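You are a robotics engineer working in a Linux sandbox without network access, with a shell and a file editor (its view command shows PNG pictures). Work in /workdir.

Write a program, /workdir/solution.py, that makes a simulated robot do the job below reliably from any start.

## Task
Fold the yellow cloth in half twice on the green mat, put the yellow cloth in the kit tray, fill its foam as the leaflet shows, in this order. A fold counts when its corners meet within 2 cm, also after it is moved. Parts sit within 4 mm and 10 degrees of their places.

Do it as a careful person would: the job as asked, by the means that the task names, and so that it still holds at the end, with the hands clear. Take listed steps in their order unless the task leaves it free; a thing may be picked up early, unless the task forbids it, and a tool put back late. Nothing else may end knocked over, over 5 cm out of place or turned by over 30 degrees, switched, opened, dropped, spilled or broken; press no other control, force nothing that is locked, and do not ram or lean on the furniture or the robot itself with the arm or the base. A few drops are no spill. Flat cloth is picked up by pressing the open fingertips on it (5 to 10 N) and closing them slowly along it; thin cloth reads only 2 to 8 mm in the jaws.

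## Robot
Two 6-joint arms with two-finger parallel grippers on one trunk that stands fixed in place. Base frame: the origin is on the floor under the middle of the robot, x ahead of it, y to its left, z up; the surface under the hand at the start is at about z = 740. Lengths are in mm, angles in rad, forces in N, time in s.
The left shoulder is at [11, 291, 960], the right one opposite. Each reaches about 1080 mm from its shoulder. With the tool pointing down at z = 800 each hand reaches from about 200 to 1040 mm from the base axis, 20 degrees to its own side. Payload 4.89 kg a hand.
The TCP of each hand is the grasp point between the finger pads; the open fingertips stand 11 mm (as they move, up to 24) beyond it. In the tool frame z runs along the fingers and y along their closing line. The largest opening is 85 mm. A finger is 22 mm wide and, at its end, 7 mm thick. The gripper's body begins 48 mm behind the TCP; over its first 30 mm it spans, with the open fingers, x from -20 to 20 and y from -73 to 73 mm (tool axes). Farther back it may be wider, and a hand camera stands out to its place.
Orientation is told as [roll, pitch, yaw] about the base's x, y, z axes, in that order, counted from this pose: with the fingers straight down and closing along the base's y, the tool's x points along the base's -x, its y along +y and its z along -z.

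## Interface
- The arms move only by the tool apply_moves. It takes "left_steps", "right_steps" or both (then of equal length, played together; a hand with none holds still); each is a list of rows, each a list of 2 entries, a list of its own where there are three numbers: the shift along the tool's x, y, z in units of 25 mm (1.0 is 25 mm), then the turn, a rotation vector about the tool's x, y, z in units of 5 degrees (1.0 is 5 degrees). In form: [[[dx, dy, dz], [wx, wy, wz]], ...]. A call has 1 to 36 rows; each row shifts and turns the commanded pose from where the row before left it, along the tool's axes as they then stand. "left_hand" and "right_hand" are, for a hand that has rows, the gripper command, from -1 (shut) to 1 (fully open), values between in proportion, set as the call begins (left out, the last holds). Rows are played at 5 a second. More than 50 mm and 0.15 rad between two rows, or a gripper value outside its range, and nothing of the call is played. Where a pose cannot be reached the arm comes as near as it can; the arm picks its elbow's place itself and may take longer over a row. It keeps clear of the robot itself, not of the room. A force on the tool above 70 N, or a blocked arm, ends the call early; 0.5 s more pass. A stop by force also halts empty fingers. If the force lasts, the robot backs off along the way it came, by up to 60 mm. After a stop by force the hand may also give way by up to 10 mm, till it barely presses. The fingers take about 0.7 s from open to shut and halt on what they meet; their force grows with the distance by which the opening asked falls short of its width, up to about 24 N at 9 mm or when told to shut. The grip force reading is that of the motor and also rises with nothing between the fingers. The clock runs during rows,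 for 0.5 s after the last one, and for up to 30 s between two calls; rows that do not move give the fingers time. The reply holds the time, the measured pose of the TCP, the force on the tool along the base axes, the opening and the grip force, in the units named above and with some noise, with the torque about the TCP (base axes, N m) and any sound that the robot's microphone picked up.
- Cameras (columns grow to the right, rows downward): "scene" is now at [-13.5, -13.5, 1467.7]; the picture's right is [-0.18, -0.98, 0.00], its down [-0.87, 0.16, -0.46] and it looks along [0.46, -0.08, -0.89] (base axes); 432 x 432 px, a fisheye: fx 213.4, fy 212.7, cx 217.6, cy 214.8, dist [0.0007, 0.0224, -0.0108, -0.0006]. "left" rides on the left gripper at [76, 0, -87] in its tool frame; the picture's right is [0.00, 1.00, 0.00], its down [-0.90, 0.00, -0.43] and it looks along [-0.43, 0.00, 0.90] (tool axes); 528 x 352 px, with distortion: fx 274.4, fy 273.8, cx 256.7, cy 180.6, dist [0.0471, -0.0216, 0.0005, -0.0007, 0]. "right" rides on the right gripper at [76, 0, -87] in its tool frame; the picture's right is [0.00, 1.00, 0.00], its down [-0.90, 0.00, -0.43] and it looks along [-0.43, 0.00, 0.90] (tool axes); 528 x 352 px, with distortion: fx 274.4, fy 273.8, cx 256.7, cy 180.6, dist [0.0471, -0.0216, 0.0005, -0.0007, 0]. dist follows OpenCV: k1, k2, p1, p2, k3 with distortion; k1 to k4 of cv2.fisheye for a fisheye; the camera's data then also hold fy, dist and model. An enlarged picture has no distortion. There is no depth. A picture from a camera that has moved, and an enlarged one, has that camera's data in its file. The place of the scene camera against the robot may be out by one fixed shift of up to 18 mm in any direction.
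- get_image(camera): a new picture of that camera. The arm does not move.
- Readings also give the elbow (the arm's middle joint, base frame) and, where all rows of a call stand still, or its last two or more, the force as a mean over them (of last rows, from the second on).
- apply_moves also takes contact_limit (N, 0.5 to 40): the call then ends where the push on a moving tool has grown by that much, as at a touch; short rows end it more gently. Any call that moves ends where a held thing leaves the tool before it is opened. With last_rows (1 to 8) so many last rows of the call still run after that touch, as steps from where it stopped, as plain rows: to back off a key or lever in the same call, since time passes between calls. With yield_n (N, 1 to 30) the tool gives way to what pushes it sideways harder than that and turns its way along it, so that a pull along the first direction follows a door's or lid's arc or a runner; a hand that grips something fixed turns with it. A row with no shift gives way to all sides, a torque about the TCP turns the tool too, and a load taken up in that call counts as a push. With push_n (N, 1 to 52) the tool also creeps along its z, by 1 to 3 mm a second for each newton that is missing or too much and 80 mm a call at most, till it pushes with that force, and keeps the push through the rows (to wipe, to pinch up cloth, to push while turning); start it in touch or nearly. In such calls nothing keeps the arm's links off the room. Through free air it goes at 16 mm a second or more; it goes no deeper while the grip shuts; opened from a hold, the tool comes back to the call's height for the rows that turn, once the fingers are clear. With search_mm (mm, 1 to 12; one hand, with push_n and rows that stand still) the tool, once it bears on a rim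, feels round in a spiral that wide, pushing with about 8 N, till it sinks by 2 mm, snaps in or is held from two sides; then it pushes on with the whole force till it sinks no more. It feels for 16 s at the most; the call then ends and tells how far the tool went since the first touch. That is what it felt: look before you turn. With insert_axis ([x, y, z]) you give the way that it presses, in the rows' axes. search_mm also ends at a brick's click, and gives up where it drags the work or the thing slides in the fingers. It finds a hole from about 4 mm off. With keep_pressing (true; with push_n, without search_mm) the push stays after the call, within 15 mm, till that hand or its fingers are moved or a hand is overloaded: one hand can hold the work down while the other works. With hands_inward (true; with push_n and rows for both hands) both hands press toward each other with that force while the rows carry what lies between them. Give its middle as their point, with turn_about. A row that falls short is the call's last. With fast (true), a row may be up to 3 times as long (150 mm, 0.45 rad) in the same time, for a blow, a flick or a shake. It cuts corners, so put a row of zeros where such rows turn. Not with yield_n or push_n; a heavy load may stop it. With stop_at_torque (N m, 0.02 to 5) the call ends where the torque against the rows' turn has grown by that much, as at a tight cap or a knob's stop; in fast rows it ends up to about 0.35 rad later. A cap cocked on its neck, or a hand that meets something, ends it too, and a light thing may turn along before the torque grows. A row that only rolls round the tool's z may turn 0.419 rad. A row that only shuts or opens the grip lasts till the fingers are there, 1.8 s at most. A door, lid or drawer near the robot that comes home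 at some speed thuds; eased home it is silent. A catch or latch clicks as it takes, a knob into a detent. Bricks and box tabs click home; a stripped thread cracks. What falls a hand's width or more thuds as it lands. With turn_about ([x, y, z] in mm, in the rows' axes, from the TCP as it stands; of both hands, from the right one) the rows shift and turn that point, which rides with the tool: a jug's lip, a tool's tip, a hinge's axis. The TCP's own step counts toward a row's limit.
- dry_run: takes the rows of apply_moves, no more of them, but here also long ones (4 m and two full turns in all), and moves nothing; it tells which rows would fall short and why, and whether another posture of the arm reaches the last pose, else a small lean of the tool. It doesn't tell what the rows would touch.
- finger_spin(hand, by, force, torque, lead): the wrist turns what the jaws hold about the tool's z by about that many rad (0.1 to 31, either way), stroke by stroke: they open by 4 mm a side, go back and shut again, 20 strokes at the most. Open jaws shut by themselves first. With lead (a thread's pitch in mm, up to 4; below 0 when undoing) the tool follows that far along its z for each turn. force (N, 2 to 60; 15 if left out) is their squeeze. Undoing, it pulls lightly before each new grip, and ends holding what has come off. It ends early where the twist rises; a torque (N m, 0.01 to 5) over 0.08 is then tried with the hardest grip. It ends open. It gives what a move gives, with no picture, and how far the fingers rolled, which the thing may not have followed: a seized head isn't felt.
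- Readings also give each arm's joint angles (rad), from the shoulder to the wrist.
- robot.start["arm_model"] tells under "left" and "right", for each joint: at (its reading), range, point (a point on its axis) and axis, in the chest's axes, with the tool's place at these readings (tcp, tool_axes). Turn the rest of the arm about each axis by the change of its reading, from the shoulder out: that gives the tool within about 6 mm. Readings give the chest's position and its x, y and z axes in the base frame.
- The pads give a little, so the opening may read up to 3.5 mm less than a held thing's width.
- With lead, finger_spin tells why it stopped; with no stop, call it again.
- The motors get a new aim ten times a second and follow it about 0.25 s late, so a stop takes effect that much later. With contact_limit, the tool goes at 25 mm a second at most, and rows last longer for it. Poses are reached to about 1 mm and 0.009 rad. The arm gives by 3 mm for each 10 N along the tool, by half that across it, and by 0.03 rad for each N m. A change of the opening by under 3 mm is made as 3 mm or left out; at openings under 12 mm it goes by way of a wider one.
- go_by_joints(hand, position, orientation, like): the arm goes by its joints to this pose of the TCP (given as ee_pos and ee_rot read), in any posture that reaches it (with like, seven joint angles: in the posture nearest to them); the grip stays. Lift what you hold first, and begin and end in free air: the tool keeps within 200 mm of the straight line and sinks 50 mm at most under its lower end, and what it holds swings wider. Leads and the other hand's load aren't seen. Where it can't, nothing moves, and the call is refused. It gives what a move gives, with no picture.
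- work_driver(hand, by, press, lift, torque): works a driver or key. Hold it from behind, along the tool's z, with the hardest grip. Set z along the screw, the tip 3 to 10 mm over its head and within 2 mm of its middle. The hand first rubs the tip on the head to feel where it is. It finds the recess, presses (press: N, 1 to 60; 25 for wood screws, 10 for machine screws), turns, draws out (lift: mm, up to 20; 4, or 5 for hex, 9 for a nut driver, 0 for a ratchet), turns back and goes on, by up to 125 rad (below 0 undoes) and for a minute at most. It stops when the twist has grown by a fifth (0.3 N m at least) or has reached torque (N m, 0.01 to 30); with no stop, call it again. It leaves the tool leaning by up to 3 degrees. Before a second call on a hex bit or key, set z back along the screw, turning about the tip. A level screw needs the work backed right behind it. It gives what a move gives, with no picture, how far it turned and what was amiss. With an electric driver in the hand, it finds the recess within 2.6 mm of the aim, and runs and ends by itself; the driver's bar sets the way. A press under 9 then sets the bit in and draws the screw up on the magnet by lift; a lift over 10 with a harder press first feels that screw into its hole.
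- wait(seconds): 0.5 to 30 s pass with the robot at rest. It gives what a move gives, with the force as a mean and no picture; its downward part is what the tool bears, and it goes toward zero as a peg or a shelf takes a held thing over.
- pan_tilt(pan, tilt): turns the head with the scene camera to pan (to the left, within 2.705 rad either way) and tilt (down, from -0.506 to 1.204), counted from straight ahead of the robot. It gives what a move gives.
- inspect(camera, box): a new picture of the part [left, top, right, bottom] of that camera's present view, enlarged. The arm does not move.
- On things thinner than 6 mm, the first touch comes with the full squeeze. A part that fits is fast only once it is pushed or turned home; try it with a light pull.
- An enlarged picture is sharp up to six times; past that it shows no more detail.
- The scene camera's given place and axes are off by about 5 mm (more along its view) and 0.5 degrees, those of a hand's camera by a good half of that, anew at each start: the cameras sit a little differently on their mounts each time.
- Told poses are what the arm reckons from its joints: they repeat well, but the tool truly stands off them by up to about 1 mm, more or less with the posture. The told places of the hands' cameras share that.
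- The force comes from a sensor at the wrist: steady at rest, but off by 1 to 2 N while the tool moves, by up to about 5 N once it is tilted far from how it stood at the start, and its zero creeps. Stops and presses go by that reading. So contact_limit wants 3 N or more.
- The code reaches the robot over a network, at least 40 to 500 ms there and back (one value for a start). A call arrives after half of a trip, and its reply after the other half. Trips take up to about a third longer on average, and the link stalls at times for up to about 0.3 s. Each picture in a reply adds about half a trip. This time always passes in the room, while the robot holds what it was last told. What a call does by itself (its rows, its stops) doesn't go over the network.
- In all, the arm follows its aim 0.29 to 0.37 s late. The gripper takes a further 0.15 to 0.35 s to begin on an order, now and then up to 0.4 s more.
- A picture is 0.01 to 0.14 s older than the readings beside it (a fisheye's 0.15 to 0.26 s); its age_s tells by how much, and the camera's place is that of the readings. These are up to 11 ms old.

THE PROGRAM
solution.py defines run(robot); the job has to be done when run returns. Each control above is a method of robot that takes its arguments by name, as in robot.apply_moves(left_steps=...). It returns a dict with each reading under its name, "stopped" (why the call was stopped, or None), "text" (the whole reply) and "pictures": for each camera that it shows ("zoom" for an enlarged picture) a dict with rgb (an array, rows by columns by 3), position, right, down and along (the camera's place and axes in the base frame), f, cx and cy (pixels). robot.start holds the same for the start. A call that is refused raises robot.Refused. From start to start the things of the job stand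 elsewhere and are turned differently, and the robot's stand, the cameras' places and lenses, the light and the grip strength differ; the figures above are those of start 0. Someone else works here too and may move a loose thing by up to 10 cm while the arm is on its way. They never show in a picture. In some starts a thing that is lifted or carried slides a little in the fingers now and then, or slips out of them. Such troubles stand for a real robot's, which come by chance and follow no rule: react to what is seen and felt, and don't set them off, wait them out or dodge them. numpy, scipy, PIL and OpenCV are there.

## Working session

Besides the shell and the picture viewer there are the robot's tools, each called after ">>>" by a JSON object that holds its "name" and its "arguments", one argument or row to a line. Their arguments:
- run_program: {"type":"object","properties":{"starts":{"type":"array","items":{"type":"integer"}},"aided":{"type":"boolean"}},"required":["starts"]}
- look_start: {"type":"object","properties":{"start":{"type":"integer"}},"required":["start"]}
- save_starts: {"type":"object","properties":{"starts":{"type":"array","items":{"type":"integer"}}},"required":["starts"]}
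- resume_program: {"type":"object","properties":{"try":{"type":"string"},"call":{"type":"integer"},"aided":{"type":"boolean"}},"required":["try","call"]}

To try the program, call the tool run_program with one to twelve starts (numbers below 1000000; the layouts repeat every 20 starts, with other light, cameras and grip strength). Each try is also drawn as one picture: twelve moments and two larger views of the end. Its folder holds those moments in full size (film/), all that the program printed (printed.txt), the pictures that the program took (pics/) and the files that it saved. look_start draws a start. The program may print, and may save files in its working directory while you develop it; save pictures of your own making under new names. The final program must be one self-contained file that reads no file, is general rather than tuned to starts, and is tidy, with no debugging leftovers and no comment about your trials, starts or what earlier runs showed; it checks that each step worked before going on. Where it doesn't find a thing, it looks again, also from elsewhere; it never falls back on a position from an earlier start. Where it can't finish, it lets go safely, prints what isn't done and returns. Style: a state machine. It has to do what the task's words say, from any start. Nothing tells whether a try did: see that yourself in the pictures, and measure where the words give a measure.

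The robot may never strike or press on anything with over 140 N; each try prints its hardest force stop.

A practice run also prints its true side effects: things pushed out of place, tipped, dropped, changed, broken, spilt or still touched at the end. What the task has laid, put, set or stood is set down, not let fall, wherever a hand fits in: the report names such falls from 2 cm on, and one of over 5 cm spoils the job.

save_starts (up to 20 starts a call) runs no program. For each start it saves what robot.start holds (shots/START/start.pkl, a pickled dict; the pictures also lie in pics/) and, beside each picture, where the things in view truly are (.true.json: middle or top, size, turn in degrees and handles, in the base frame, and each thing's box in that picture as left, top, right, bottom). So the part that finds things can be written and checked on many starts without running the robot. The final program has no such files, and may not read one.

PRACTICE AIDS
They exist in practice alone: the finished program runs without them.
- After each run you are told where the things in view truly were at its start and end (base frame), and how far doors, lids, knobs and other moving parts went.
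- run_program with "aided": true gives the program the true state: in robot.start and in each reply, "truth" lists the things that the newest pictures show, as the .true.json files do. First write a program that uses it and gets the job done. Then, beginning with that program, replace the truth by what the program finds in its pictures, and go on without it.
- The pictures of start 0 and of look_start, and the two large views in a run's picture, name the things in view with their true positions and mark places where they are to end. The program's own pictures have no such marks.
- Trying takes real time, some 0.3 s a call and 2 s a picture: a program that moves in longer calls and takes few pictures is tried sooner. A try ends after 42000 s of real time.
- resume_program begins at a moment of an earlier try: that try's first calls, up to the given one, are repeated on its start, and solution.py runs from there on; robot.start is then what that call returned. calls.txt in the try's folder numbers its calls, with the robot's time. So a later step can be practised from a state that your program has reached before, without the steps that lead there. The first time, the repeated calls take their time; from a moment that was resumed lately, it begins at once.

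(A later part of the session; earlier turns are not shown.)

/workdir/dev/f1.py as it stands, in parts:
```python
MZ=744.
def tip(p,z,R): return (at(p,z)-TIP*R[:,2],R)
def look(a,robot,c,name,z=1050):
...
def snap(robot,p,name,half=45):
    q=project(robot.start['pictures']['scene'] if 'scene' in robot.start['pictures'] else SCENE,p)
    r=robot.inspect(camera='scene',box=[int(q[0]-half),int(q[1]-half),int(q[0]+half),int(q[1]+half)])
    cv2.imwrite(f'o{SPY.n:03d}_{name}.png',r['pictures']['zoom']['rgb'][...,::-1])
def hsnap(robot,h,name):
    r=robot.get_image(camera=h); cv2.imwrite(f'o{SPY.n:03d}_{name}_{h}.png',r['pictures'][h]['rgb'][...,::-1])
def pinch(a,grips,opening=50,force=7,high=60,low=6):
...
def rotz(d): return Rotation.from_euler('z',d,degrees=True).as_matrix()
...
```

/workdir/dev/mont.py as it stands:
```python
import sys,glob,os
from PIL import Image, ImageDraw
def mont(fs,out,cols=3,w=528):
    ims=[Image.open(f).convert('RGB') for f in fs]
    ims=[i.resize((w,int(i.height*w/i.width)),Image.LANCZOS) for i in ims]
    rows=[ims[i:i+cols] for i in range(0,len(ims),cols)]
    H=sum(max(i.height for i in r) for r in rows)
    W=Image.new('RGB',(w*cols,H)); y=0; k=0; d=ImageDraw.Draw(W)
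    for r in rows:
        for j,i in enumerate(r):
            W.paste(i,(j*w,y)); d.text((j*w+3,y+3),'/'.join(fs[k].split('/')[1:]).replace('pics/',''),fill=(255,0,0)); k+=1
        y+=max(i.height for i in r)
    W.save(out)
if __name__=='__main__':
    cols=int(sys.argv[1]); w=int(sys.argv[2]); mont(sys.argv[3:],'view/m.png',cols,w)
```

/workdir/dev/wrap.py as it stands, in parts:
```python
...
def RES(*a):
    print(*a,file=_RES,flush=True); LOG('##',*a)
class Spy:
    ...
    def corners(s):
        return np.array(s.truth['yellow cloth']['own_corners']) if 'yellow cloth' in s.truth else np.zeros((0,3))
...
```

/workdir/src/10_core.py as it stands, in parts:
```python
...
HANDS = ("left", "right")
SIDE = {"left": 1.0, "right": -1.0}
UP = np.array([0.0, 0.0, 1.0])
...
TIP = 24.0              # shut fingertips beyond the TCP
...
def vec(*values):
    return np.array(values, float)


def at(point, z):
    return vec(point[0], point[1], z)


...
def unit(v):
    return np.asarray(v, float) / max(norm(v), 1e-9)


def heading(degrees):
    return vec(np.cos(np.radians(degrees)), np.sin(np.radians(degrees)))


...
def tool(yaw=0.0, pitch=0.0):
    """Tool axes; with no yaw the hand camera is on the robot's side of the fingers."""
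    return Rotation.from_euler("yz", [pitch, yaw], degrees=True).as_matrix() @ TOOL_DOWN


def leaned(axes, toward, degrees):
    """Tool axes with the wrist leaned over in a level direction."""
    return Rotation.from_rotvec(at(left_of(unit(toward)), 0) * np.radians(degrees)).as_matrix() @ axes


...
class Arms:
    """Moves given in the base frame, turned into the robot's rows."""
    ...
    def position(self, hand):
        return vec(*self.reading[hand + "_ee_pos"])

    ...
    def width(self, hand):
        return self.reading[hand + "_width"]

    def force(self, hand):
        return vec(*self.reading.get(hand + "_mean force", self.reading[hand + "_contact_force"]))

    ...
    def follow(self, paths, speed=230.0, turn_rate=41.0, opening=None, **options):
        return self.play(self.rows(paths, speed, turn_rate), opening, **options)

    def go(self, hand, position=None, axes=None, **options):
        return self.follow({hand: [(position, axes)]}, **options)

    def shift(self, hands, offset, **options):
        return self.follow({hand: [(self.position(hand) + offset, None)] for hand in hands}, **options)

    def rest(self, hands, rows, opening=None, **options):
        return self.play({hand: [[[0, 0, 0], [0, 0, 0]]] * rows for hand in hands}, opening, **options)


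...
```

```bash
cd /workdir && cat > dev/last.sh <<'EOF'
#!/bin/bash
# usage: last.sh cols width
n=$(ls runs | tail -1 | cut -d_ -f1)
for d in runs/${n}_*; do echo $d; cat $d/res.txt; grep -i "reach\|STOP\|sound" $d/log.txt | cut -c1-160; done
python3 dev/mont.py ${1:-4} ${2:-390} runs/${n}_*/o*.png
EOF
chmod +x dev/last.sh; dev/last.sh
```

```text
runs/014_start7
A38_14 769.0 770.3 2.3 2.3 30.6 [[684, 212, 751], [894, 2, 753], [892, 38, 745], [718, 205, 745]]
A38_25 768.5 770.3 2.9 2.3 31.0 [[684, 212, 750], [894, 2, 754], [899, 34, 745], [740, 187, 745]]
A70_20 761.7 770.5 2.9 2.9 13.3 [[685, 212, 750], [894, 2, 754], [901, 40, 745], [731, 188, 769]]
D30_7 770.5 769.2 0.0 0.0 25.1 [[689, 210, 748], [894, 2, 754], [901, 40, 745], [711, 214, 745]]
```

View /workdir/view/m.png

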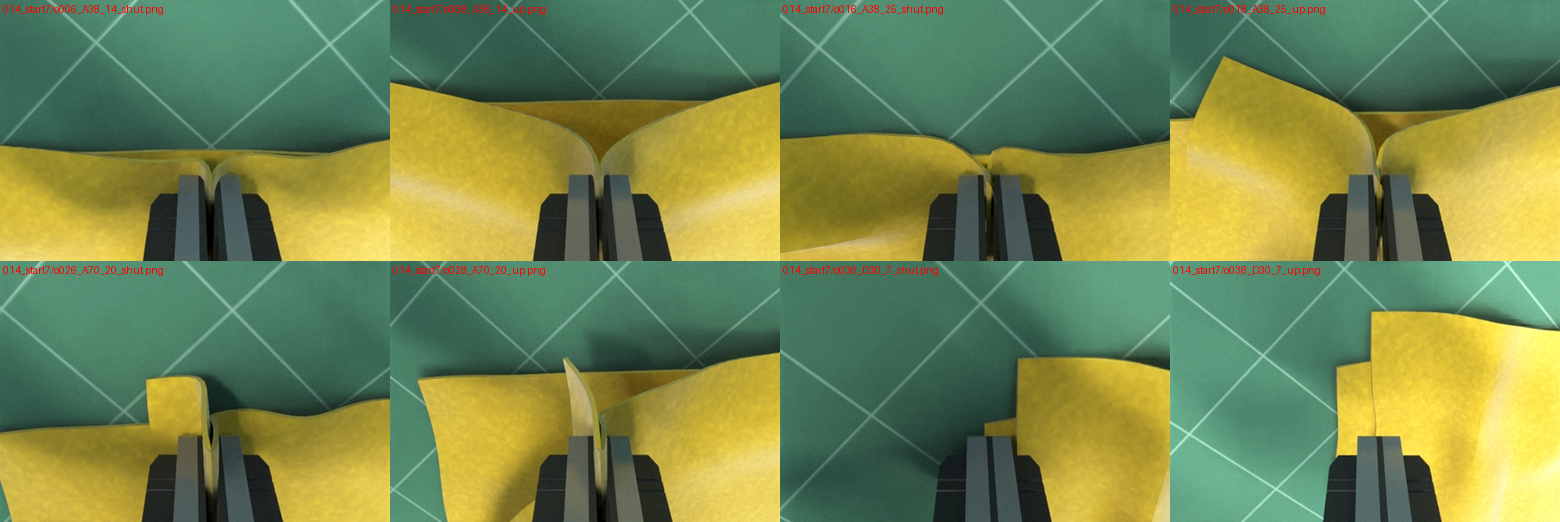

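```bash
cd /workdir && cat > dev/f3.py <<'EOF'
def zs(robot,h,name):
    r=robot.inspect(camera=h,box=[137,110,377,260]); cv2.imwrite(f'o{SPY.n:03d}_{name}.png',r['pictures']['zoom']['rgb'][...,::-1])
def heel(p,z,R): return (at(p,z)-TIP*R[:,2]-11*R[:,0],R)
def run(robot):
    a=Arms(robot); a.reading=robot.wait(seconds=0.5)
    A=vec(685,213); v=unit(vec(896,3)-A); u=heading(-135); F=A+149*v; h='left'
    a.go('left',vec(740,140,900),tool(-135))
    R=tool(-135,-20)
    a.follow({h:[heel(F+u*10,MZ+50,R),heel(F+u*10,MZ+8,R)]},opening=38)
    a.rest([h],4,push_n=5); zs(robot,h,'press')
    a.shift([h],at(u*14,0),speed=15,push_n=5); zs(robot,h,'slid')
    a.shift([h],UP*12); a.follow({h:[heel(F+u*3,MZ+14,R),heel(F+u*3,MZ+7,R)]})
    a.rest([h],4,push_n=7); zs(robot,h,'press2')
    a.rest([h],6,opening=0,push_n=7); zs(robot,h,'shut'); RES(a.width(h),SPY.corners().astype(int).tolist())
    a.shift([h],UP*40,speed=80); zs(robot,h,'up'); RES(a.width(h),SPY.corners().astype(int).tolist())
EOF
cat src/10_core.py src/15_body.py dev/f1.py dev/f3.py dev/wrap.py > solution.py
```

```text
(no output)
```

>>> {"name": "resume_program", "arguments": {
  "try": "runs/013_start7",
  "call": 82,
  "aided": true
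}}

```text
start 7: the program ran to its end; ended at 219 s after 15 calls; force stops 0; side effects: microfibre is still touched; picture: runs/015_start7/film.png
truly, at the start (base frame, mm): yellow cloth middle [765.0, 146.0, 757.0], its own corners [[730.0, 194.0, 753.0], [685.0, 139.0, 745.0], [878.0, 97.0, 745.0], [870.0, 256.0, 746.0]], 40% lying open; green mat top [775.0, 130.0, 744.0], turned 90.0 degrees; kit tray top [680.0, -240.0, 744.0], turned -90.0 degrees; blue spray bottle middle [670.0, -499.0, 789.0], turned -94.0 degrees; red primer bottle middle [824.0, -427.0, 774.0], turned 78.0 degrees; green wax tube middle [504.0, -442.0, 780.0], turned 160.0 degrees; pocket squeegee middle [609.0, -395.0, 789.0], turned -90.0 degrees; felt block middle [756.0, -433.0, 770.0], turned 24.0 degrees; kit tray middle [730.0, -240.0, 755.0], turned -90.0 degrees
truly, at the end (base frame, mm): yellow cloth middle [745.0, 63.0, 752.0], its own corners [[685.0, 212.0, 750.0], [894.0, 2.0, 753.0], [891.0, 36.0, 745.0], [717.0, 204.0, 745.0]], 50% lying open; green mat top [775.0, 130.0, 744.0], turned 90.0 degrees; kit tray top [680.0, -240.0, 744.0], turned -90.0 degrees; blue spray bottle middle [670.0, -499.0, 789.0], turned -94.0 degrees; red primer bottle middle [824.0, -427.0, 774.0], turned 78.0 degrees; green wax tube middle [504.0, -442.0, 780.0], turned 160.0 degrees; pocket squeegee middle [609.0, -395.0, 789.0], turned -90.0 degrees; felt block middle [756.0, -433.0, 770.0], turned 24.0 degrees; kit tray middle [730.0, -240.0, 755.0], turned -90.0 degrees
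```

```bash
cd /workdir && dev/last.sh 3 520
```

```text
runs/015_start7
2.3 [[685, 212, 749], [894, 2, 753], [892, 24, 745], [708, 206, 745]]
2.3 [[685, 212, 750], [894, 2, 753], [891, 36, 745], [717, 204, 745]]
```

View /workdir/view/m.png

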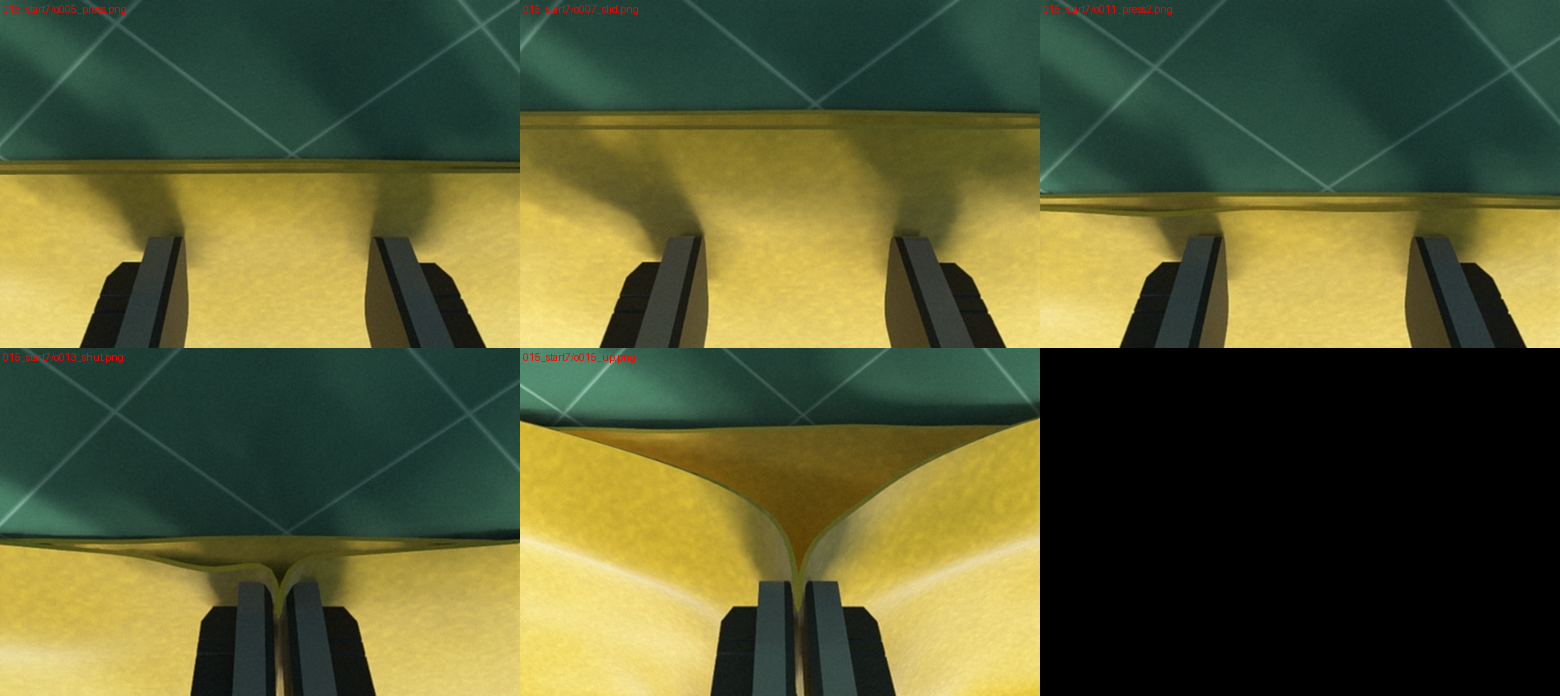

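```bash
cd /workdir && cat > dev/f4.py <<'EOF'
def run(robot):
    global SCENE
    a=Arms(robot); SCENE=robot.get_image(camera='scene')['pictures']['scene']; a.reading=robot.wait(seconds=0.5)
    A=vec(685,213); v=unit(vec(896,3)-A); u=heading(-135); F=A+149*v; M=F+150*u
    a.follow({'left':[tip(F-u*10,MZ+120,tool(-135,-30))],'right':[tip(M,MZ+120,tool(45,-10))]},opening=44)
    a.follow({'left':[tip(F-u*10,MZ+25,tool(-135,-30))]})
    pinch(a,{'right':(M-u*16,tool(45,-10))},38,7,low=12)
    hsnap(robot,'left','m14')
    for z in (35,55):
        s=np.degrees(np.arcsin(z/140))
        a.follow({'right':[tip(F+u*(134*np.cos(np.radians(s))+3),MZ+z,tool(45,-10+s))]},speed=40)
        hsnap(robot,'left',f'm{z}'); RES(SPY.corners().astype(int).tolist())
    snap(robot,at(M,770),'scene',35); hsnap(robot,'right','m')
    R=tool(-135,-33); h='left'
    a.follow({h:[heel(F+u*20,MZ+28,R),heel(F+u*20,MZ+8,R)]},speed=60)
    a.rest([h],4,push_n=7); zs(robot,h,'press2')
    a.rest([h],6,opening=0,push_n=7); zs(robot,h,'shut'); RES(a.width(h),SPY.corners().astype(int).tolist())
    a.shift([h],UP*30,speed=80); zs(robot,h,'up'); RES(a.width(h),SPY.corners().astype(int).tolist())
EOF
cat src/10_core.py src/15_body.py dev/f1.py dev/f3.py dev/f4.py dev/wrap.py > solution.py
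```

```text
(no output)
```

>>> {"name": "resume_program", "arguments": {
  "try": "runs/013_start7",
  "call": 82,
  "aided": true
}}

```text
start 7: the program ran to its end; ended at 228 s after 23 calls; force stops 0; side effects: microfibre is still touched; picture: runs/016_start7/film.png
truly, at the start (base frame, mm): yellow cloth middle [765.0, 146.0, 757.0], its own corners [[730.0, 194.0, 753.0], [685.0, 139.0, 745.0], [878.0, 97.0, 745.0], [870.0, 256.0, 746.0]], 40% lying open; green mat top [775.0, 130.0, 744.0], turned 90.0 degrees; kit tray top [680.0, -240.0, 744.0], turned -90.0 degrees; blue spray bottle middle [670.0, -499.0, 789.0], turned -94.0 degrees; red primer bottle middle [824.0, -427.0, 774.0], turned 78.0 degrees; green wax tube middle [504.0, -442.0, 780.0], turned 160.0 degrees; pocket squeegee middle [609.0, -395.0, 789.0], turned -90.0 degrees; felt block middle [756.0, -433.0, 770.0], turned 24.0 degrees; kit tray middle [730.0, -240.0, 755.0], turned -90.0 degrees
truly, at the end (base frame, mm): yellow cloth middle [740.0, 50.0, 761.0], its own corners [[703.0, 178.0, 745.0], [874.0, 2.0, 752.0], [867.0, 27.0, 745.0], [703.0, 176.0, 747.0]], 40% lying open; green mat top [775.0, 130.0, 744.0], turned 90.0 degrees; red primer bottle middle [824.0, -427.0, 774.0], turned 78.0 degrees; green wax tube middle [504.0, -442.0, 780.0], turned 160.0 degrees; kit tray middle [730.0, -240.0, 755.0], turned -90.0 degrees
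```

```bash
cd /workdir && dev/last.sh 4 390
```

```text
runs/016_start7
   pinch 38 7 ['r'] [(2.3, 4.9)] [(2.3, 4.9)]
[[680, 198, 746], [885, -1, 749], [879, -2, 749], [680, 193, 747]]
[[677, 193, 745], [880, -4, 749], [874, -4, 749], [677, 188, 747]]
3.6 [[695, 183, 745], [878, -4, 752], [871, 21, 745], [695, 179, 747]]
3.6 [[703, 178, 745], [874, 2, 752], [867, 27, 745], [703, 176, 747]]
```

View /workdir/view/m.png

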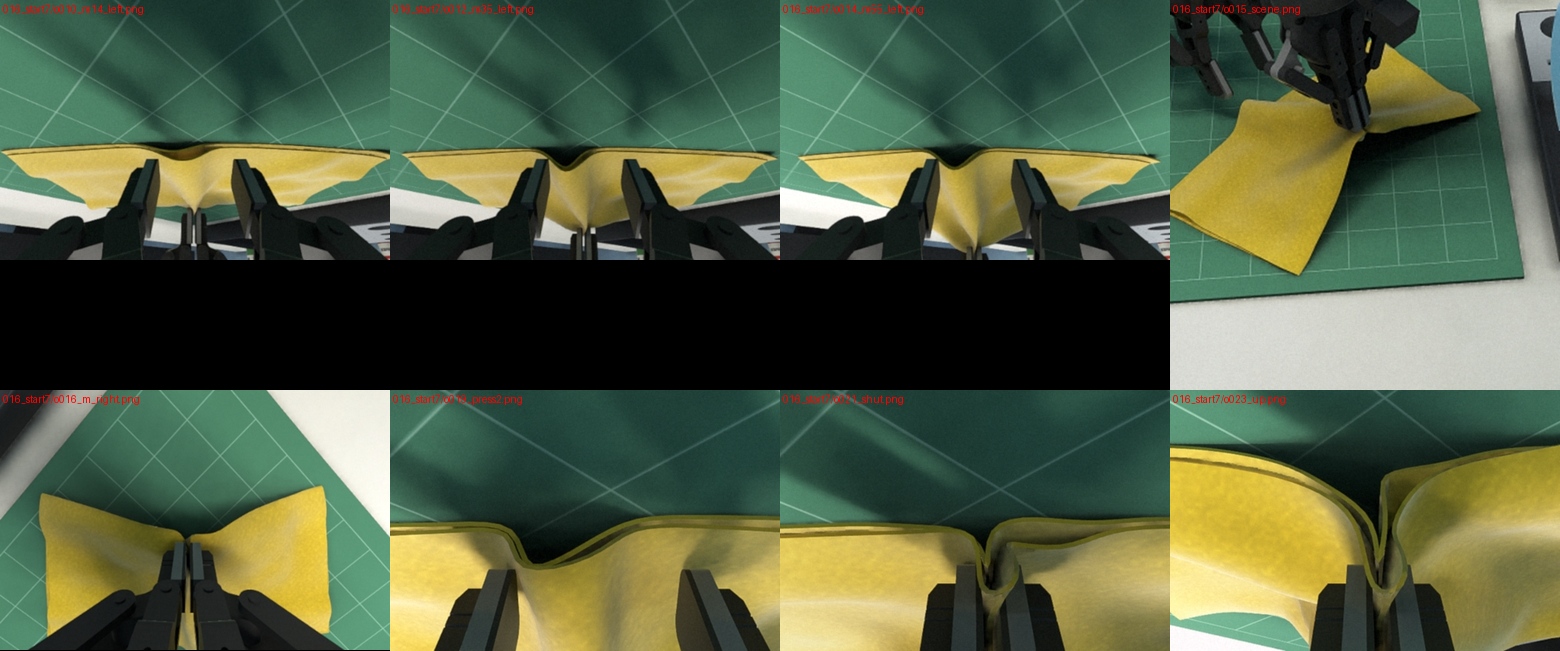

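```bash
cd /workdir
cat > dev/f4.py <<'EOF'
def lay(a,robot,grips,turn,end,u,name,lead=30):
    c=(grips['left'][0]+grips['right'][0])/2
    def pair(c2,z,t,lean=0):
        return {h:tip(c2+rotz(t)[:2,:2]@(p-c),z,leaned(rotz(t)@R,rotz(t-turn)[:2,:2]@u,lean)) for h,(p,R) in grips.items()}
    def go(ps,**k):
        assert not a.follow({h:[p[h] for p in ps] for h in HANDS},**k)
    go([pair(c,MZ+30,0),pair(c,MZ+175,0)],speed=120); a.rest(HANDS,3)
    RES('   up',SPY.corners().astype(int).tolist(),a.force('left'),a.force('right'),a.width('left'),a.width('right')); snap(robot,at(c,850),name+'up')
    s=end-u*150
    go([pair(c+(s-c)*f,MZ+175,turn*f,lead*f) for f in np.linspace(0,1,5)[1:]],speed=150); a.rest(HANDS,3)
    go([pair(s+u*d,MZ+z,turn,lead) for d,z in[(0,145),(30,110),(100,45),(130,22),(140,14)]],speed=100)
    RES('   laid',SPY.n,SPY.corners().astype(int).tolist())
    a.rest(HANDS,4,opening=20)
    a.follow({h:[(a.position(h)+at(u*25,20),None),(a.position(h)+at(u*35,80),None)] for h in HANDS},speed=100)
    a.follow({h:[(a.position(h)+vec(-30,SIDE[h]*100,80),None)] for h in HANDS})
def run(robot):
    global SCENE
    a=Arms(robot); SCENE=robot.get_image(camera='scene')['pictures']['scene']; a.reading=robot.wait(seconds=0.5)
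    A=vec(685,213); v=unit(vec(896,3)-A); u=heading(-135); F=A+149*v; M=F+150*u
    G={'left':(F+u*16,tool(-135,-10)),'right':(M-u*16,tool(45,-10))}
    a.follow({h:[tip(p-SIDE[h]*u*30,MZ+150,R),tip(p,MZ+60,R),tip(p,MZ+(9 if h=='left' else 14),R)] for h,(p,R) in G.items()},opening=36)
    a.rest(['right'],4,push_n=7); a.rest(['right'],6,opening=0,push_n=7)
    for h in HANDS: zs(robot,h,'m0'+h)
    a.shift(['right'],UP*18,speed=40)
    for h in HANDS: zs(robot,h,'m18'+h)
    RES(a.width('right'),SPY.corners().astype(int).tolist())
    h='left'
    a.rest([h],6,opening=0,push_n=3); zs(robot,h,'shut'); RES(a.width(h),SPY.corners().astype(int).tolist())
    G['left']=(F+u*19,G['left'][1])
    lay(a,robot,G,0,(F+M)/2-75*v,-v,'f2')
    look(a,robot,(F+M)/2,'f2')
EOF
cat src/10_core.py src/15_body.py dev/f1.py dev/f3.py dev/f4.py dev/wrap.py > solution.py
```

```text
(no output)
```

>>> {"name": "resume_program", "arguments": {
  "try": "runs/013_start7",
  "call": 82,
  "aided": true
}}

```text
start 7: the program ran to its end; ended at 232 s after 23 calls; force stops 0; side effects: none; picture: runs/017_start7/film.png
truly, at the start (base frame, mm): yellow cloth middle [765.0, 146.0, 757.0], its own corners [[730.0, 194.0, 753.0], [685.0, 139.0, 745.0], [878.0, 97.0, 745.0], [870.0, 256.0, 746.0]], 40% lying open; green mat top [775.0, 130.0, 744.0], turned 90.0 degrees; kit tray top [680.0, -240.0, 744.0], turned -90.0 degrees; blue spray bottle middle [670.0, -499.0, 789.0], turned -94.0 degrees; red primer bottle middle [824.0, -427.0, 774.0], turned 78.0 degrees; green wax tube middle [504.0, -442.0, 780.0], turned 160.0 degrees; pocket squeegee middle [609.0, -395.0, 789.0], turned -90.0 degrees; felt block middle [756.0, -433.0, 770.0], turned 24.0 degrees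; kit tray middle [730.0, -240.0, 755.0], turned -90.0 degrees
truly, at the end (base frame, mm): yellow cloth middle [741.0, 60.0, 746.0], its own corners [[685.0, 213.0, 746.0], [896.0, 2.0, 748.0], [893.0, 1.0, 749.0], [685.0, 212.0, 747.0]], 52% lying open; green mat top [775.0, 130.0, 744.0], turned 90.0 degrees; kit tray top [680.0, -240.0, 744.0], turned -90.0 degrees; blue spray bottle middle [670.0, -499.0, 789.0], turned -94.0 degrees; red primer bottle middle [824.0, -427.0, 774.0], turned 78.0 degrees; green wax tube middle [504.0, -442.0, 780.0], turned 160.0 degrees; pocket squeegee middle [609.0, -395.0, 789.0], turned -90.0 degrees; felt block middle [756.0, -433.0, 770.0], turned 24.0 degrees; kit tray middle [730.0, -240.0, 755.0], turned -90.0 degrees
```

```bash
cd /workdir && dev/last.sh 4 390
```

```text
runs/017_start7
0.0 [[685, 213, 746], [896, 2, 748], [893, 1, 749], [685, 212, 747]]
0.0 [[685, 213, 746], [896, 3, 748], [893, 1, 749], [685, 212, 747]]
   up [[685, 213, 746], [896, 2, 748], [893, 1, 749], [685, 212, 747]] [0.9 0.1 0.2] [ 0.1  0.3 -0.9] 0.0 0.0
   laid 18 [[685, 213, 746], [896, 2, 748], [893, 1, 749], [685, 212, 747]]
23 f2 area 45938 [738.  59. 157. 307.  45.] [[685, 213, 746], [896, 2, 748], [893, 1, 749], [685, 212, 747]] 0.52 753.0
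```

View /workdir/view/m.png

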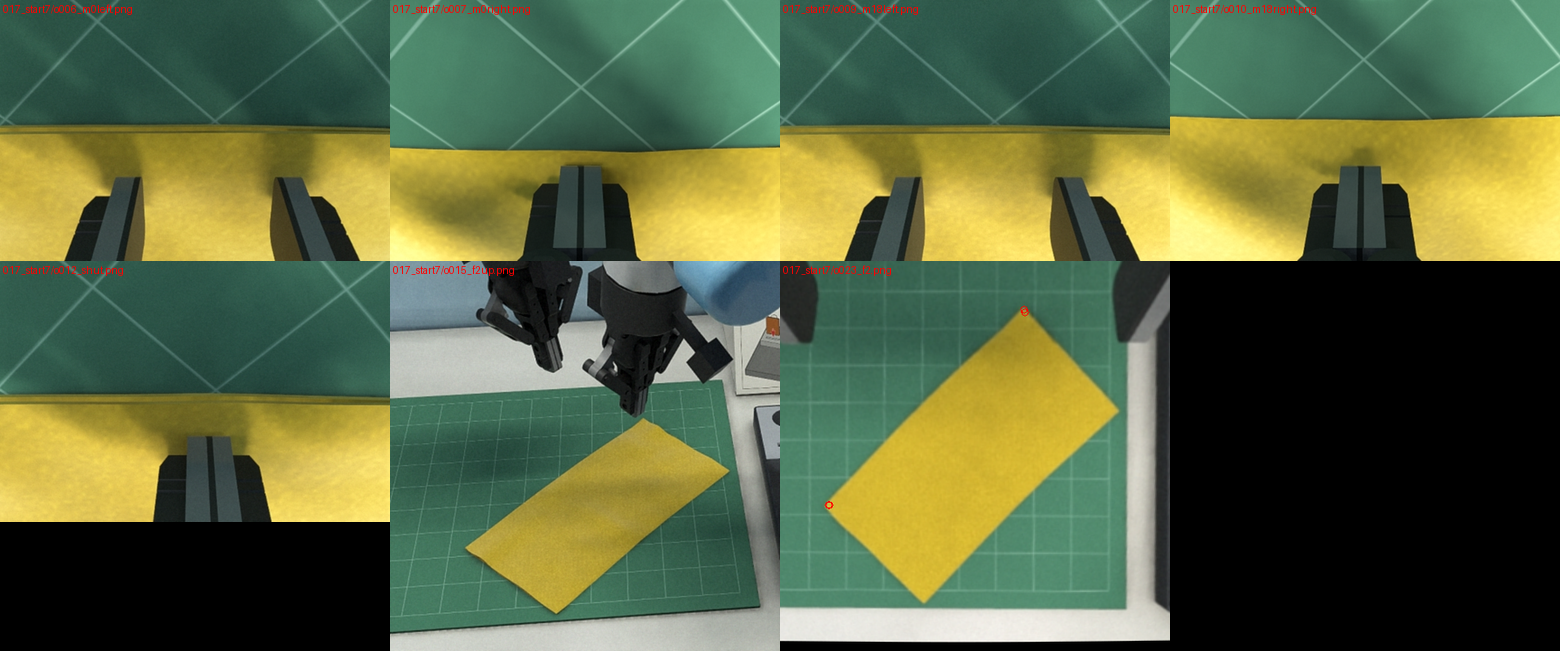

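```bash
cd /workdir && python3 - <<'EOF'
s=open('dev/f4.py').read()
s=s.replace("""    a.rest(['right'],4,push_n=7); a.rest(['right'],6,opening=0,push_n=7)
""","""    for ins,op,f in((10,40,7),(10,42,12),(16,42,7),(20,44,10),(16,50,10)):
        R=G['right'][1]; a.follow({'right':[tip(M-u*ins,MZ+20,R),tip(M-u*ins,MZ+12,R)]},opening=op,speed=40)
        a.rest(['right'],4,push_n=f); a.rest(['right'],6,opening=0,push_n=f); RES(ins,op,f,a.width('right'))
        G['right']=(M-u*ins,R)
        if a.width('right')>1: break
""")
open('dev/f4.py','w').write(s)
EOF
cat src/10_core.py src/15_body.py dev/f1.py dev/f3.py dev/f4.py dev/wrap.py > solution.py
```

```text
(no output)
```

>>> {"name": "resume_program", "arguments": {
  "try": "runs/013_start7",
  "call": 82,
  "aided": true
}}

```text
start 7: the program ran to its end; ended at 238 s after 24 calls; force stops 0; side effects: none; picture: runs/018_start7/film.png
truly, at the start (base frame, mm): yellow cloth middle [765.0, 146.0, 757.0], its own corners [[730.0, 194.0, 753.0], [685.0, 139.0, 745.0], [878.0, 97.0, 745.0], [870.0, 256.0, 746.0]], 40% lying open; green mat top [775.0, 130.0, 744.0], turned 90.0 degrees; kit tray top [680.0, -240.0, 744.0], turned -90.0 degrees; blue spray bottle middle [670.0, -499.0, 789.0], turned -94.0 degrees; red primer bottle middle [824.0, -427.0, 774.0], turned 78.0 degrees; green wax tube middle [504.0, -442.0, 780.0], turned 160.0 degrees; pocket squeegee middle [609.0, -395.0, 789.0], turned -90.0 degrees; felt block middle [756.0, -433.0, 770.0], turned 24.0 degrees; kit tray middle [730.0, -240.0, 755.0], turned -90.0 degrees
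truly, at the end (base frame, mm): yellow cloth middle [735.0, 40.0, 755.0], its own corners [[754.0, 10.0, 747.0], [759.0, 4.0, 745.0], [837.0, 54.0, 745.0], [822.0, 72.0, 754.0]], 29% lying open; green mat top [775.0, 130.0, 744.0], turned 90.0 degrees; kit tray top [680.0, -240.0, 744.0], turned -90.0 degrees; blue spray bottle middle [670.0, -499.0, 789.0], turned -94.0 degrees; red primer bottle middle [824.0, -427.0, 774.0], turned 78.0 degrees; green wax tube middle [504.0, -442.0, 780.0], turned 160.0 degrees; pocket squeegee middle [609.0, -395.0, 789.0], turned -90.0 degrees; felt block middle [756.0, -433.0, 770.0], turned 24.0 degrees; kit tray middle [730.0, -240.0, 755.0], turned -90.0 degrees
```

```bash
cd /workdir && dev/last.sh 4 390
```

```text
runs/018_start7
10 40 7 4.4
3.9 [[679, 203, 746], [889, -1, 748], [886, -2, 749], [679, 201, 747]]
2.3 [[679, 203, 747], [888, -1, 751], [885, 12, 746], [692, 199, 746]]
   up [[707, 57, 745], [751, 20, 746], [779, 92, 778], [769, 102, 783]] [ 0.8  0.1 -0.1] [-0.1  0.1 -0.6] 2.3 3.9
   laid 19 [[754, 10, 747], [759, 4, 745], [837, 55, 745], [822, 73, 753]]
24 f2 area 26514 [733.  42. 190. 174.  43.] [[754, 10, 747], [759, 4, 745], [837, 54, 745], [822, 72, 754]] 0.29 780.0
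```

View /workdir/view/m.png

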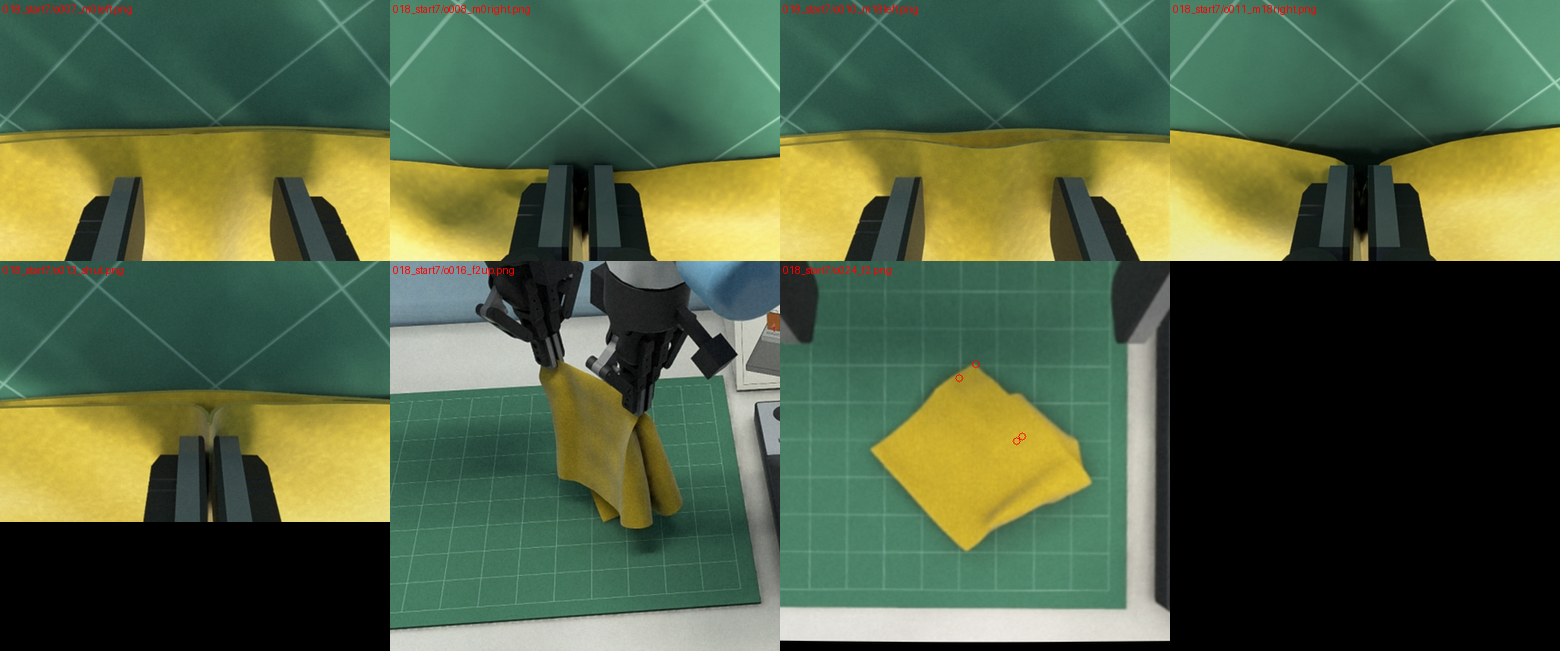

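```bash
cd /workdir && grep -n "push_n" runs/018_start7/log.txt | cut -c1-100; cat > dev/f5.py <<'EOF'
def ws(robot,h,name):
    r=robot.inspect(camera=h,box=[60,130,460,350]); cv2.imwrite(f'o{SPY.n:03d}_{name}.png',r['pictures']['zoom']['rgb'][::-1,::-1,::-1])
def run(robot):
    global SCENE
    a=Arms(robot); SCENE=robot.get_image(camera='scene')['pictures']['scene']; a.reading=robot.wait(seconds=0.5)
    A=vec(685,213); v=unit(vec(896,3)-A); u=heading(-135); F=A+149*v; M=F+150*u
    G={'left':(F+u*5,tool(-135,-20)),'right':(M-u*10,tool(45,-10))}
    for d in (0,20,40,60,90):
        a.follow({h:[tip(p+u*d,MZ+(35 if h=='left' else 10),R)] for h,(p,R) in G.items()},speed=60)
        ws(robot,'left',f'd{d}'); RES(d,a.width('right'),SPY.corners().astype(int).tolist())
    snap(robot,at(M,770),'scene',35)
EOF
cat src/10_core.py src/15_body.py dev/f1.py dev/f3.py dev/f4.py dev/f5.py dev/wrap.py > solution.py
```

```text
11:5 t=203.6 r=10   {right_steps: 4, push_n: 7}
14:6 t=210.4 r=47   {right_steps: 6, right_hand: -1.0, push_n: 7}
26:12 t=216.0 r=77   {left_steps: 6, left_hand: -1.0, push_n: 3}
```

>>> {"name": "resume_program", "arguments": {
  "try": "runs/018_start7",
  "call": 88,
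  "aided": true
}}

```text
start 7: the program ran to its end; ended at 221 s after 13 calls; force stops 0; side effects: microfibre is still touched; picture: runs/019_start7/film.png
truly, at the start (base frame, mm): yellow cloth middle [765.0, 146.0, 757.0], its own corners [[730.0, 194.0, 753.0], [685.0, 139.0, 745.0], [878.0, 97.0, 745.0], [870.0, 256.0, 746.0]], 40% lying open; green mat top [775.0, 130.0, 744.0], turned 90.0 degrees; kit tray top [680.0, -240.0, 744.0], turned -90.0 degrees; blue spray bottle middle [670.0, -499.0, 789.0], turned -94.0 degrees; red primer bottle middle [824.0, -427.0, 774.0], turned 78.0 degrees; green wax tube middle [504.0, -442.0, 780.0], turned 160.0 degrees; pocket squeegee middle [609.0, -395.0, 789.0], turned -90.0 degrees; felt block middle [756.0, -433.0, 770.0], turned 24.0 degrees; kit tray middle [730.0, -240.0, 755.0], turned -90.0 degrees
truly, at the end (base frame, mm): yellow cloth middle [688.0, 4.0, 750.0], its own corners [[677.0, 134.0, 746.0], [819.0, -5.0, 749.0], [816.0, -6.0, 749.0], [675.0, 132.0, 747.0]], 42% lying open; green mat top [775.0, 130.0, 744.0], turned 90.0 degrees; kit tray top [680.0, -240.0, 744.0], turned -90.0 degrees; green wax tube middle [504.0, -442.0, 780.0], turned 160.0 degrees; pocket squeegee middle [609.0, -395.0, 789.0], turned -90.0 degrees; kit tray middle [730.0, -240.0, 755.0], turned -90.0 degrees
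```

```bash
cd /workdir && dev/last.sh 3 480
```

```text
runs/019_start7
0 3.9 [[680, 203, 745], [889, 0, 749], [886, -1, 749], [679, 201, 747]]
20 3.9 [[686, 190, 745], [875, 4, 749], [872, 3, 749], [685, 188, 747]]
40 3.9 [[687, 175, 746], [860, 5, 749], [857, 3, 749], [686, 172, 747]]
60 3.9 [[686, 159, 746], [844, 3, 749], [841, 1, 749], [685, 156, 747]]
90 3.9 [[677, 134, 746], [819, -5, 749], [816, -6, 749], [675, 132, 747]]
```

View /workdir/view/m.png

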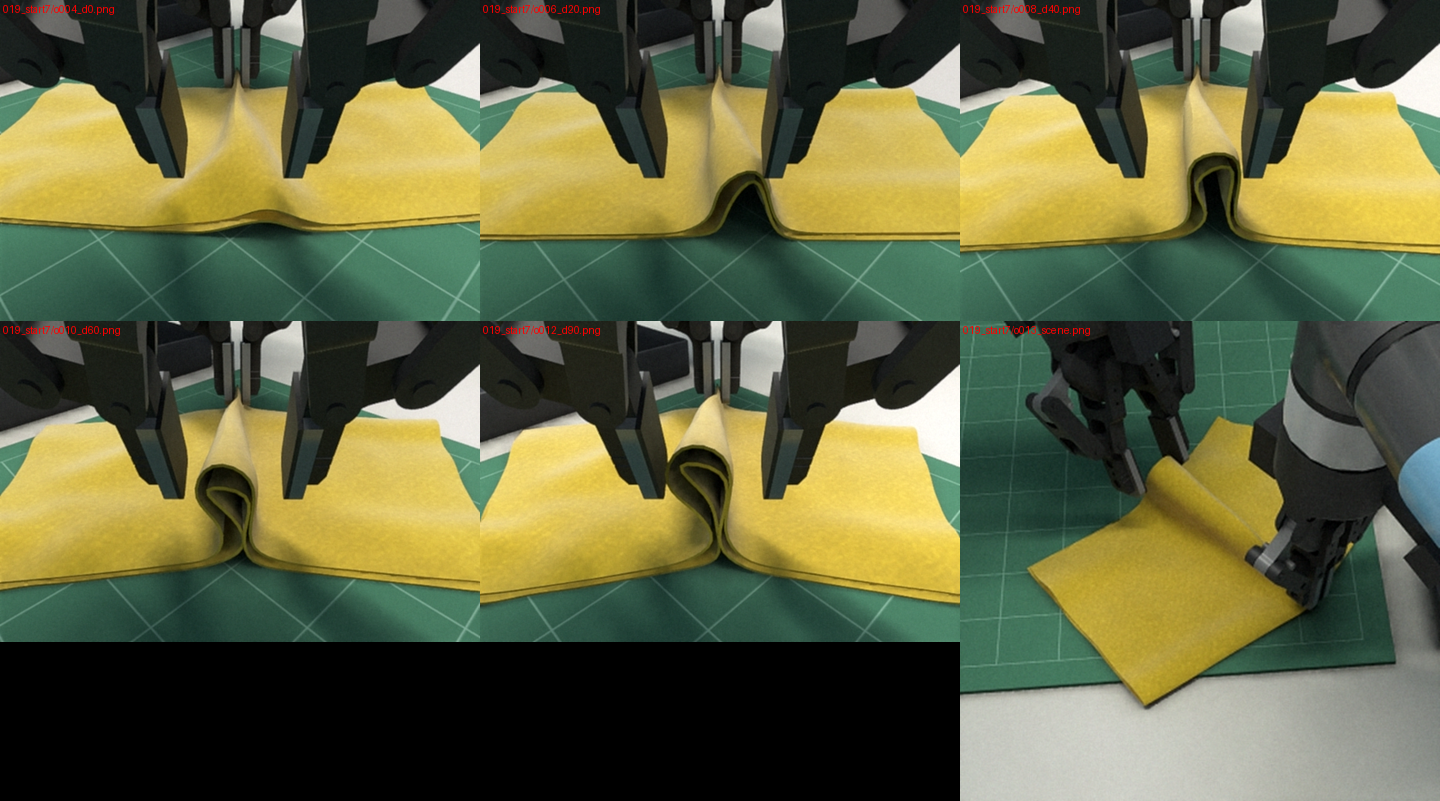

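```bash
cd /workdir
cat >> dev/f5.py <<'EOF'
def lay(a,robot,grips,turn,end,u,name,lead=30,deep={'left':0,'right':0},last=(140,14)):
    c=(grips['left'][0]+grips['right'][0])/2
    def pair(c2,z,t,lean=0):
        out={}
        for h,(p,R) in grips.items():
            L=leaned(np.eye(3),rotz(t-turn)[:2,:2]@u,lean); P,R=tip(c2+rotz(t)[:2,:2]@(p-c),z,L@rotz(t)@R)
            P=P-L@UP*deep[h]; P[2]=max(P[2],MZ+last[1]-TIP*R[2,2]); out[h]=(P,R)
        return out
    def go(ps,**k):
        assert not a.follow({h:[p[h] for p in ps] for h in HANDS},**k)
    go([pair(c,MZ+35,0),pair(c,MZ+175,0)],speed=120); a.rest(HANDS,3)
    RES('   up',SPY.n,SPY.corners().astype(int).tolist(),a.force('left'),a.force('right'),a.width('left'),a.width('right')); snap(robot,at(c,850),name+'up')
    s=end-u*150
    go([pair(c+(s-c)*f,MZ+175,turn*f,lead*f) for f in np.linspace(0,1,5)[1:]],speed=150); a.rest(HANDS,3)
    ps=[pair(s+u*d,MZ+z,turn,lead) for d,z in[(0,145),(30,110),(100,45),(130,22),last]]
    for h in HANDS: ps[-1][h]=(ps[-1][h][0]-at(u*deep[h]/2,0),ps[-1][h][1])
    go(ps,speed=100)
    RES('   laid',SPY.n,SPY.corners().astype(int).tolist())
    a.rest(HANDS,4,opening=22)
    a.follow({h:[(a.position(h)+at(u*35,25),None),(a.position(h)+at(u*50,80),None)] for h in HANDS},speed=100)
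    a.follow({h:[(a.position(h)+vec(-30,SIDE[h]*100,80),None)] for h in HANDS})
def run(robot):
    global SCENE
    a=Arms(robot); SCENE=robot.get_image(camera='scene')['pictures']['scene']; a.reading=robot.wait(seconds=0.5)
    A=vec(685,213); v=unit(vec(896,3)-A); u=heading(-135); F=A+149*v+60*u; M=F+150*u
    R=tool(-135,-5)
    a.follow({'left':[tip(F-u*5,MZ+65,R)],'right':[tip(M-u*70,MZ+10,tool(45,-10))]},speed=60)
    a.follow({'right':[tip(M-u*10,MZ+10,tool(45,-10))]},speed=50)
    a.follow({'left':[tip(F+u*13,MZ+55,R),tip(F+u*13,MZ+9,R)]},opening=65,speed=50); ws(robot,'left','down')
    a.rest(['left'],6,opening=0); ws(robot,'left','shut'); RES(a.width('left'),SPY.corners().astype(int).tolist())
    G={'left':(F+u*15,tool(-135,-12)),'right':(M-u*10,tool(45,-10))}
    c=(F+M)/2-60*u
    lay(a,robot,G,45,c+vec(-75,0),vec(-1,0),'f2',deep={'left':18,'right':0})
    look(a,robot,c,'f2',950); snap(robot,at(c,750),'end',20)
EOF
cat src/10_core.py src/15_body.py dev/f1.py dev/f3.py dev/f4.py dev/f5.py dev/wrap.py > solution.py
```

```text
(no output)
```

>>> {"name": "resume_program", "arguments": {
  "try": "runs/018_start7",
  "call": 88,
  "aided": true
}}

```text
start 7: the program ran to its end; ended at 245 s after 20 calls; force stops 0; side effects: none; picture: runs/020_start7/film.png
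truly, at the start (base frame, mm): yellow cloth middle [765.0, 146.0, 757.0], its own corners [[730.0, 194.0, 753.0], [685.0, 139.0, 745.0], [878.0, 97.0, 745.0], [870.0, 256.0, 746.0]], 40% lying open; green mat top [775.0, 130.0, 744.0], turned 90.0 degrees; kit tray top [680.0, -240.0, 744.0], turned -90.0 degrees; blue spray bottle middle [670.0, -499.0, 789.0], turned -94.0 degrees; red primer bottle middle [824.0, -427.0, 774.0], turned 78.0 degrees; green wax tube middle [504.0, -442.0, 780.0], turned 160.0 degrees; pocket squeegee middle [609.0, -395.0, 789.0], turned -90.0 degrees; felt block middle [756.0, -433.0, 770.0], turned 24.0 degrees; kit tray middle [730.0, -240.0, 755.0], turned -90.0 degrees
truly, at the end (base frame, mm): yellow cloth middle [732.0, 67.0, 749.0], its own corners [[799.0, 140.0, 745.0], [809.0, 135.0, 752.0], [798.0, 143.0, 749.0], [788.0, 137.0, 745.0]], 27% lying open; green mat top [775.0, 130.0, 744.0], turned 90.0 degrees; kit tray top [680.0, -240.0, 744.0], turned -90.0 degrees; blue spray bottle middle [670.0, -499.0, 789.0], turned -94.0 degrees; red primer bottle middle [824.0, -427.0, 774.0], turned 78.0 degrees; green wax tube middle [504.0, -442.0, 780.0], turned 160.0 degrees; pocket squeegee middle [609.0, -395.0, 789.0], turned -90.0 degrees; felt block middle [756.0, -433.0, 770.0], turned 24.0 degrees; kit tray middle [730.0, -240.0, 755.0], turned -90.0 degrees
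```

```bash
cd /workdir && dev/last.sh 3 440
```

```text
runs/020_start7
4.4 [[694, 155, 746], [843, 4, 749], [837, 11, 747], [696, 149, 747]]
   up 10 [[742, 75, 786], [754, 48, 779], [759, 59, 790], [741, 75, 794]] [ 1.1 -0.1 -0.1] [-0.1  0.3 -0.8] 3.9 3.9
   laid 14 [[800, 140, 745], [809, 135, 753], [799, 142, 749], [789, 136, 745]]
19 f2 area 24888 [733.  67. 165. 157.   2.] [[799, 140, 745], [809, 135, 752], [798, 143, 749], [788, 137, 745]] 0.27 765.0
```

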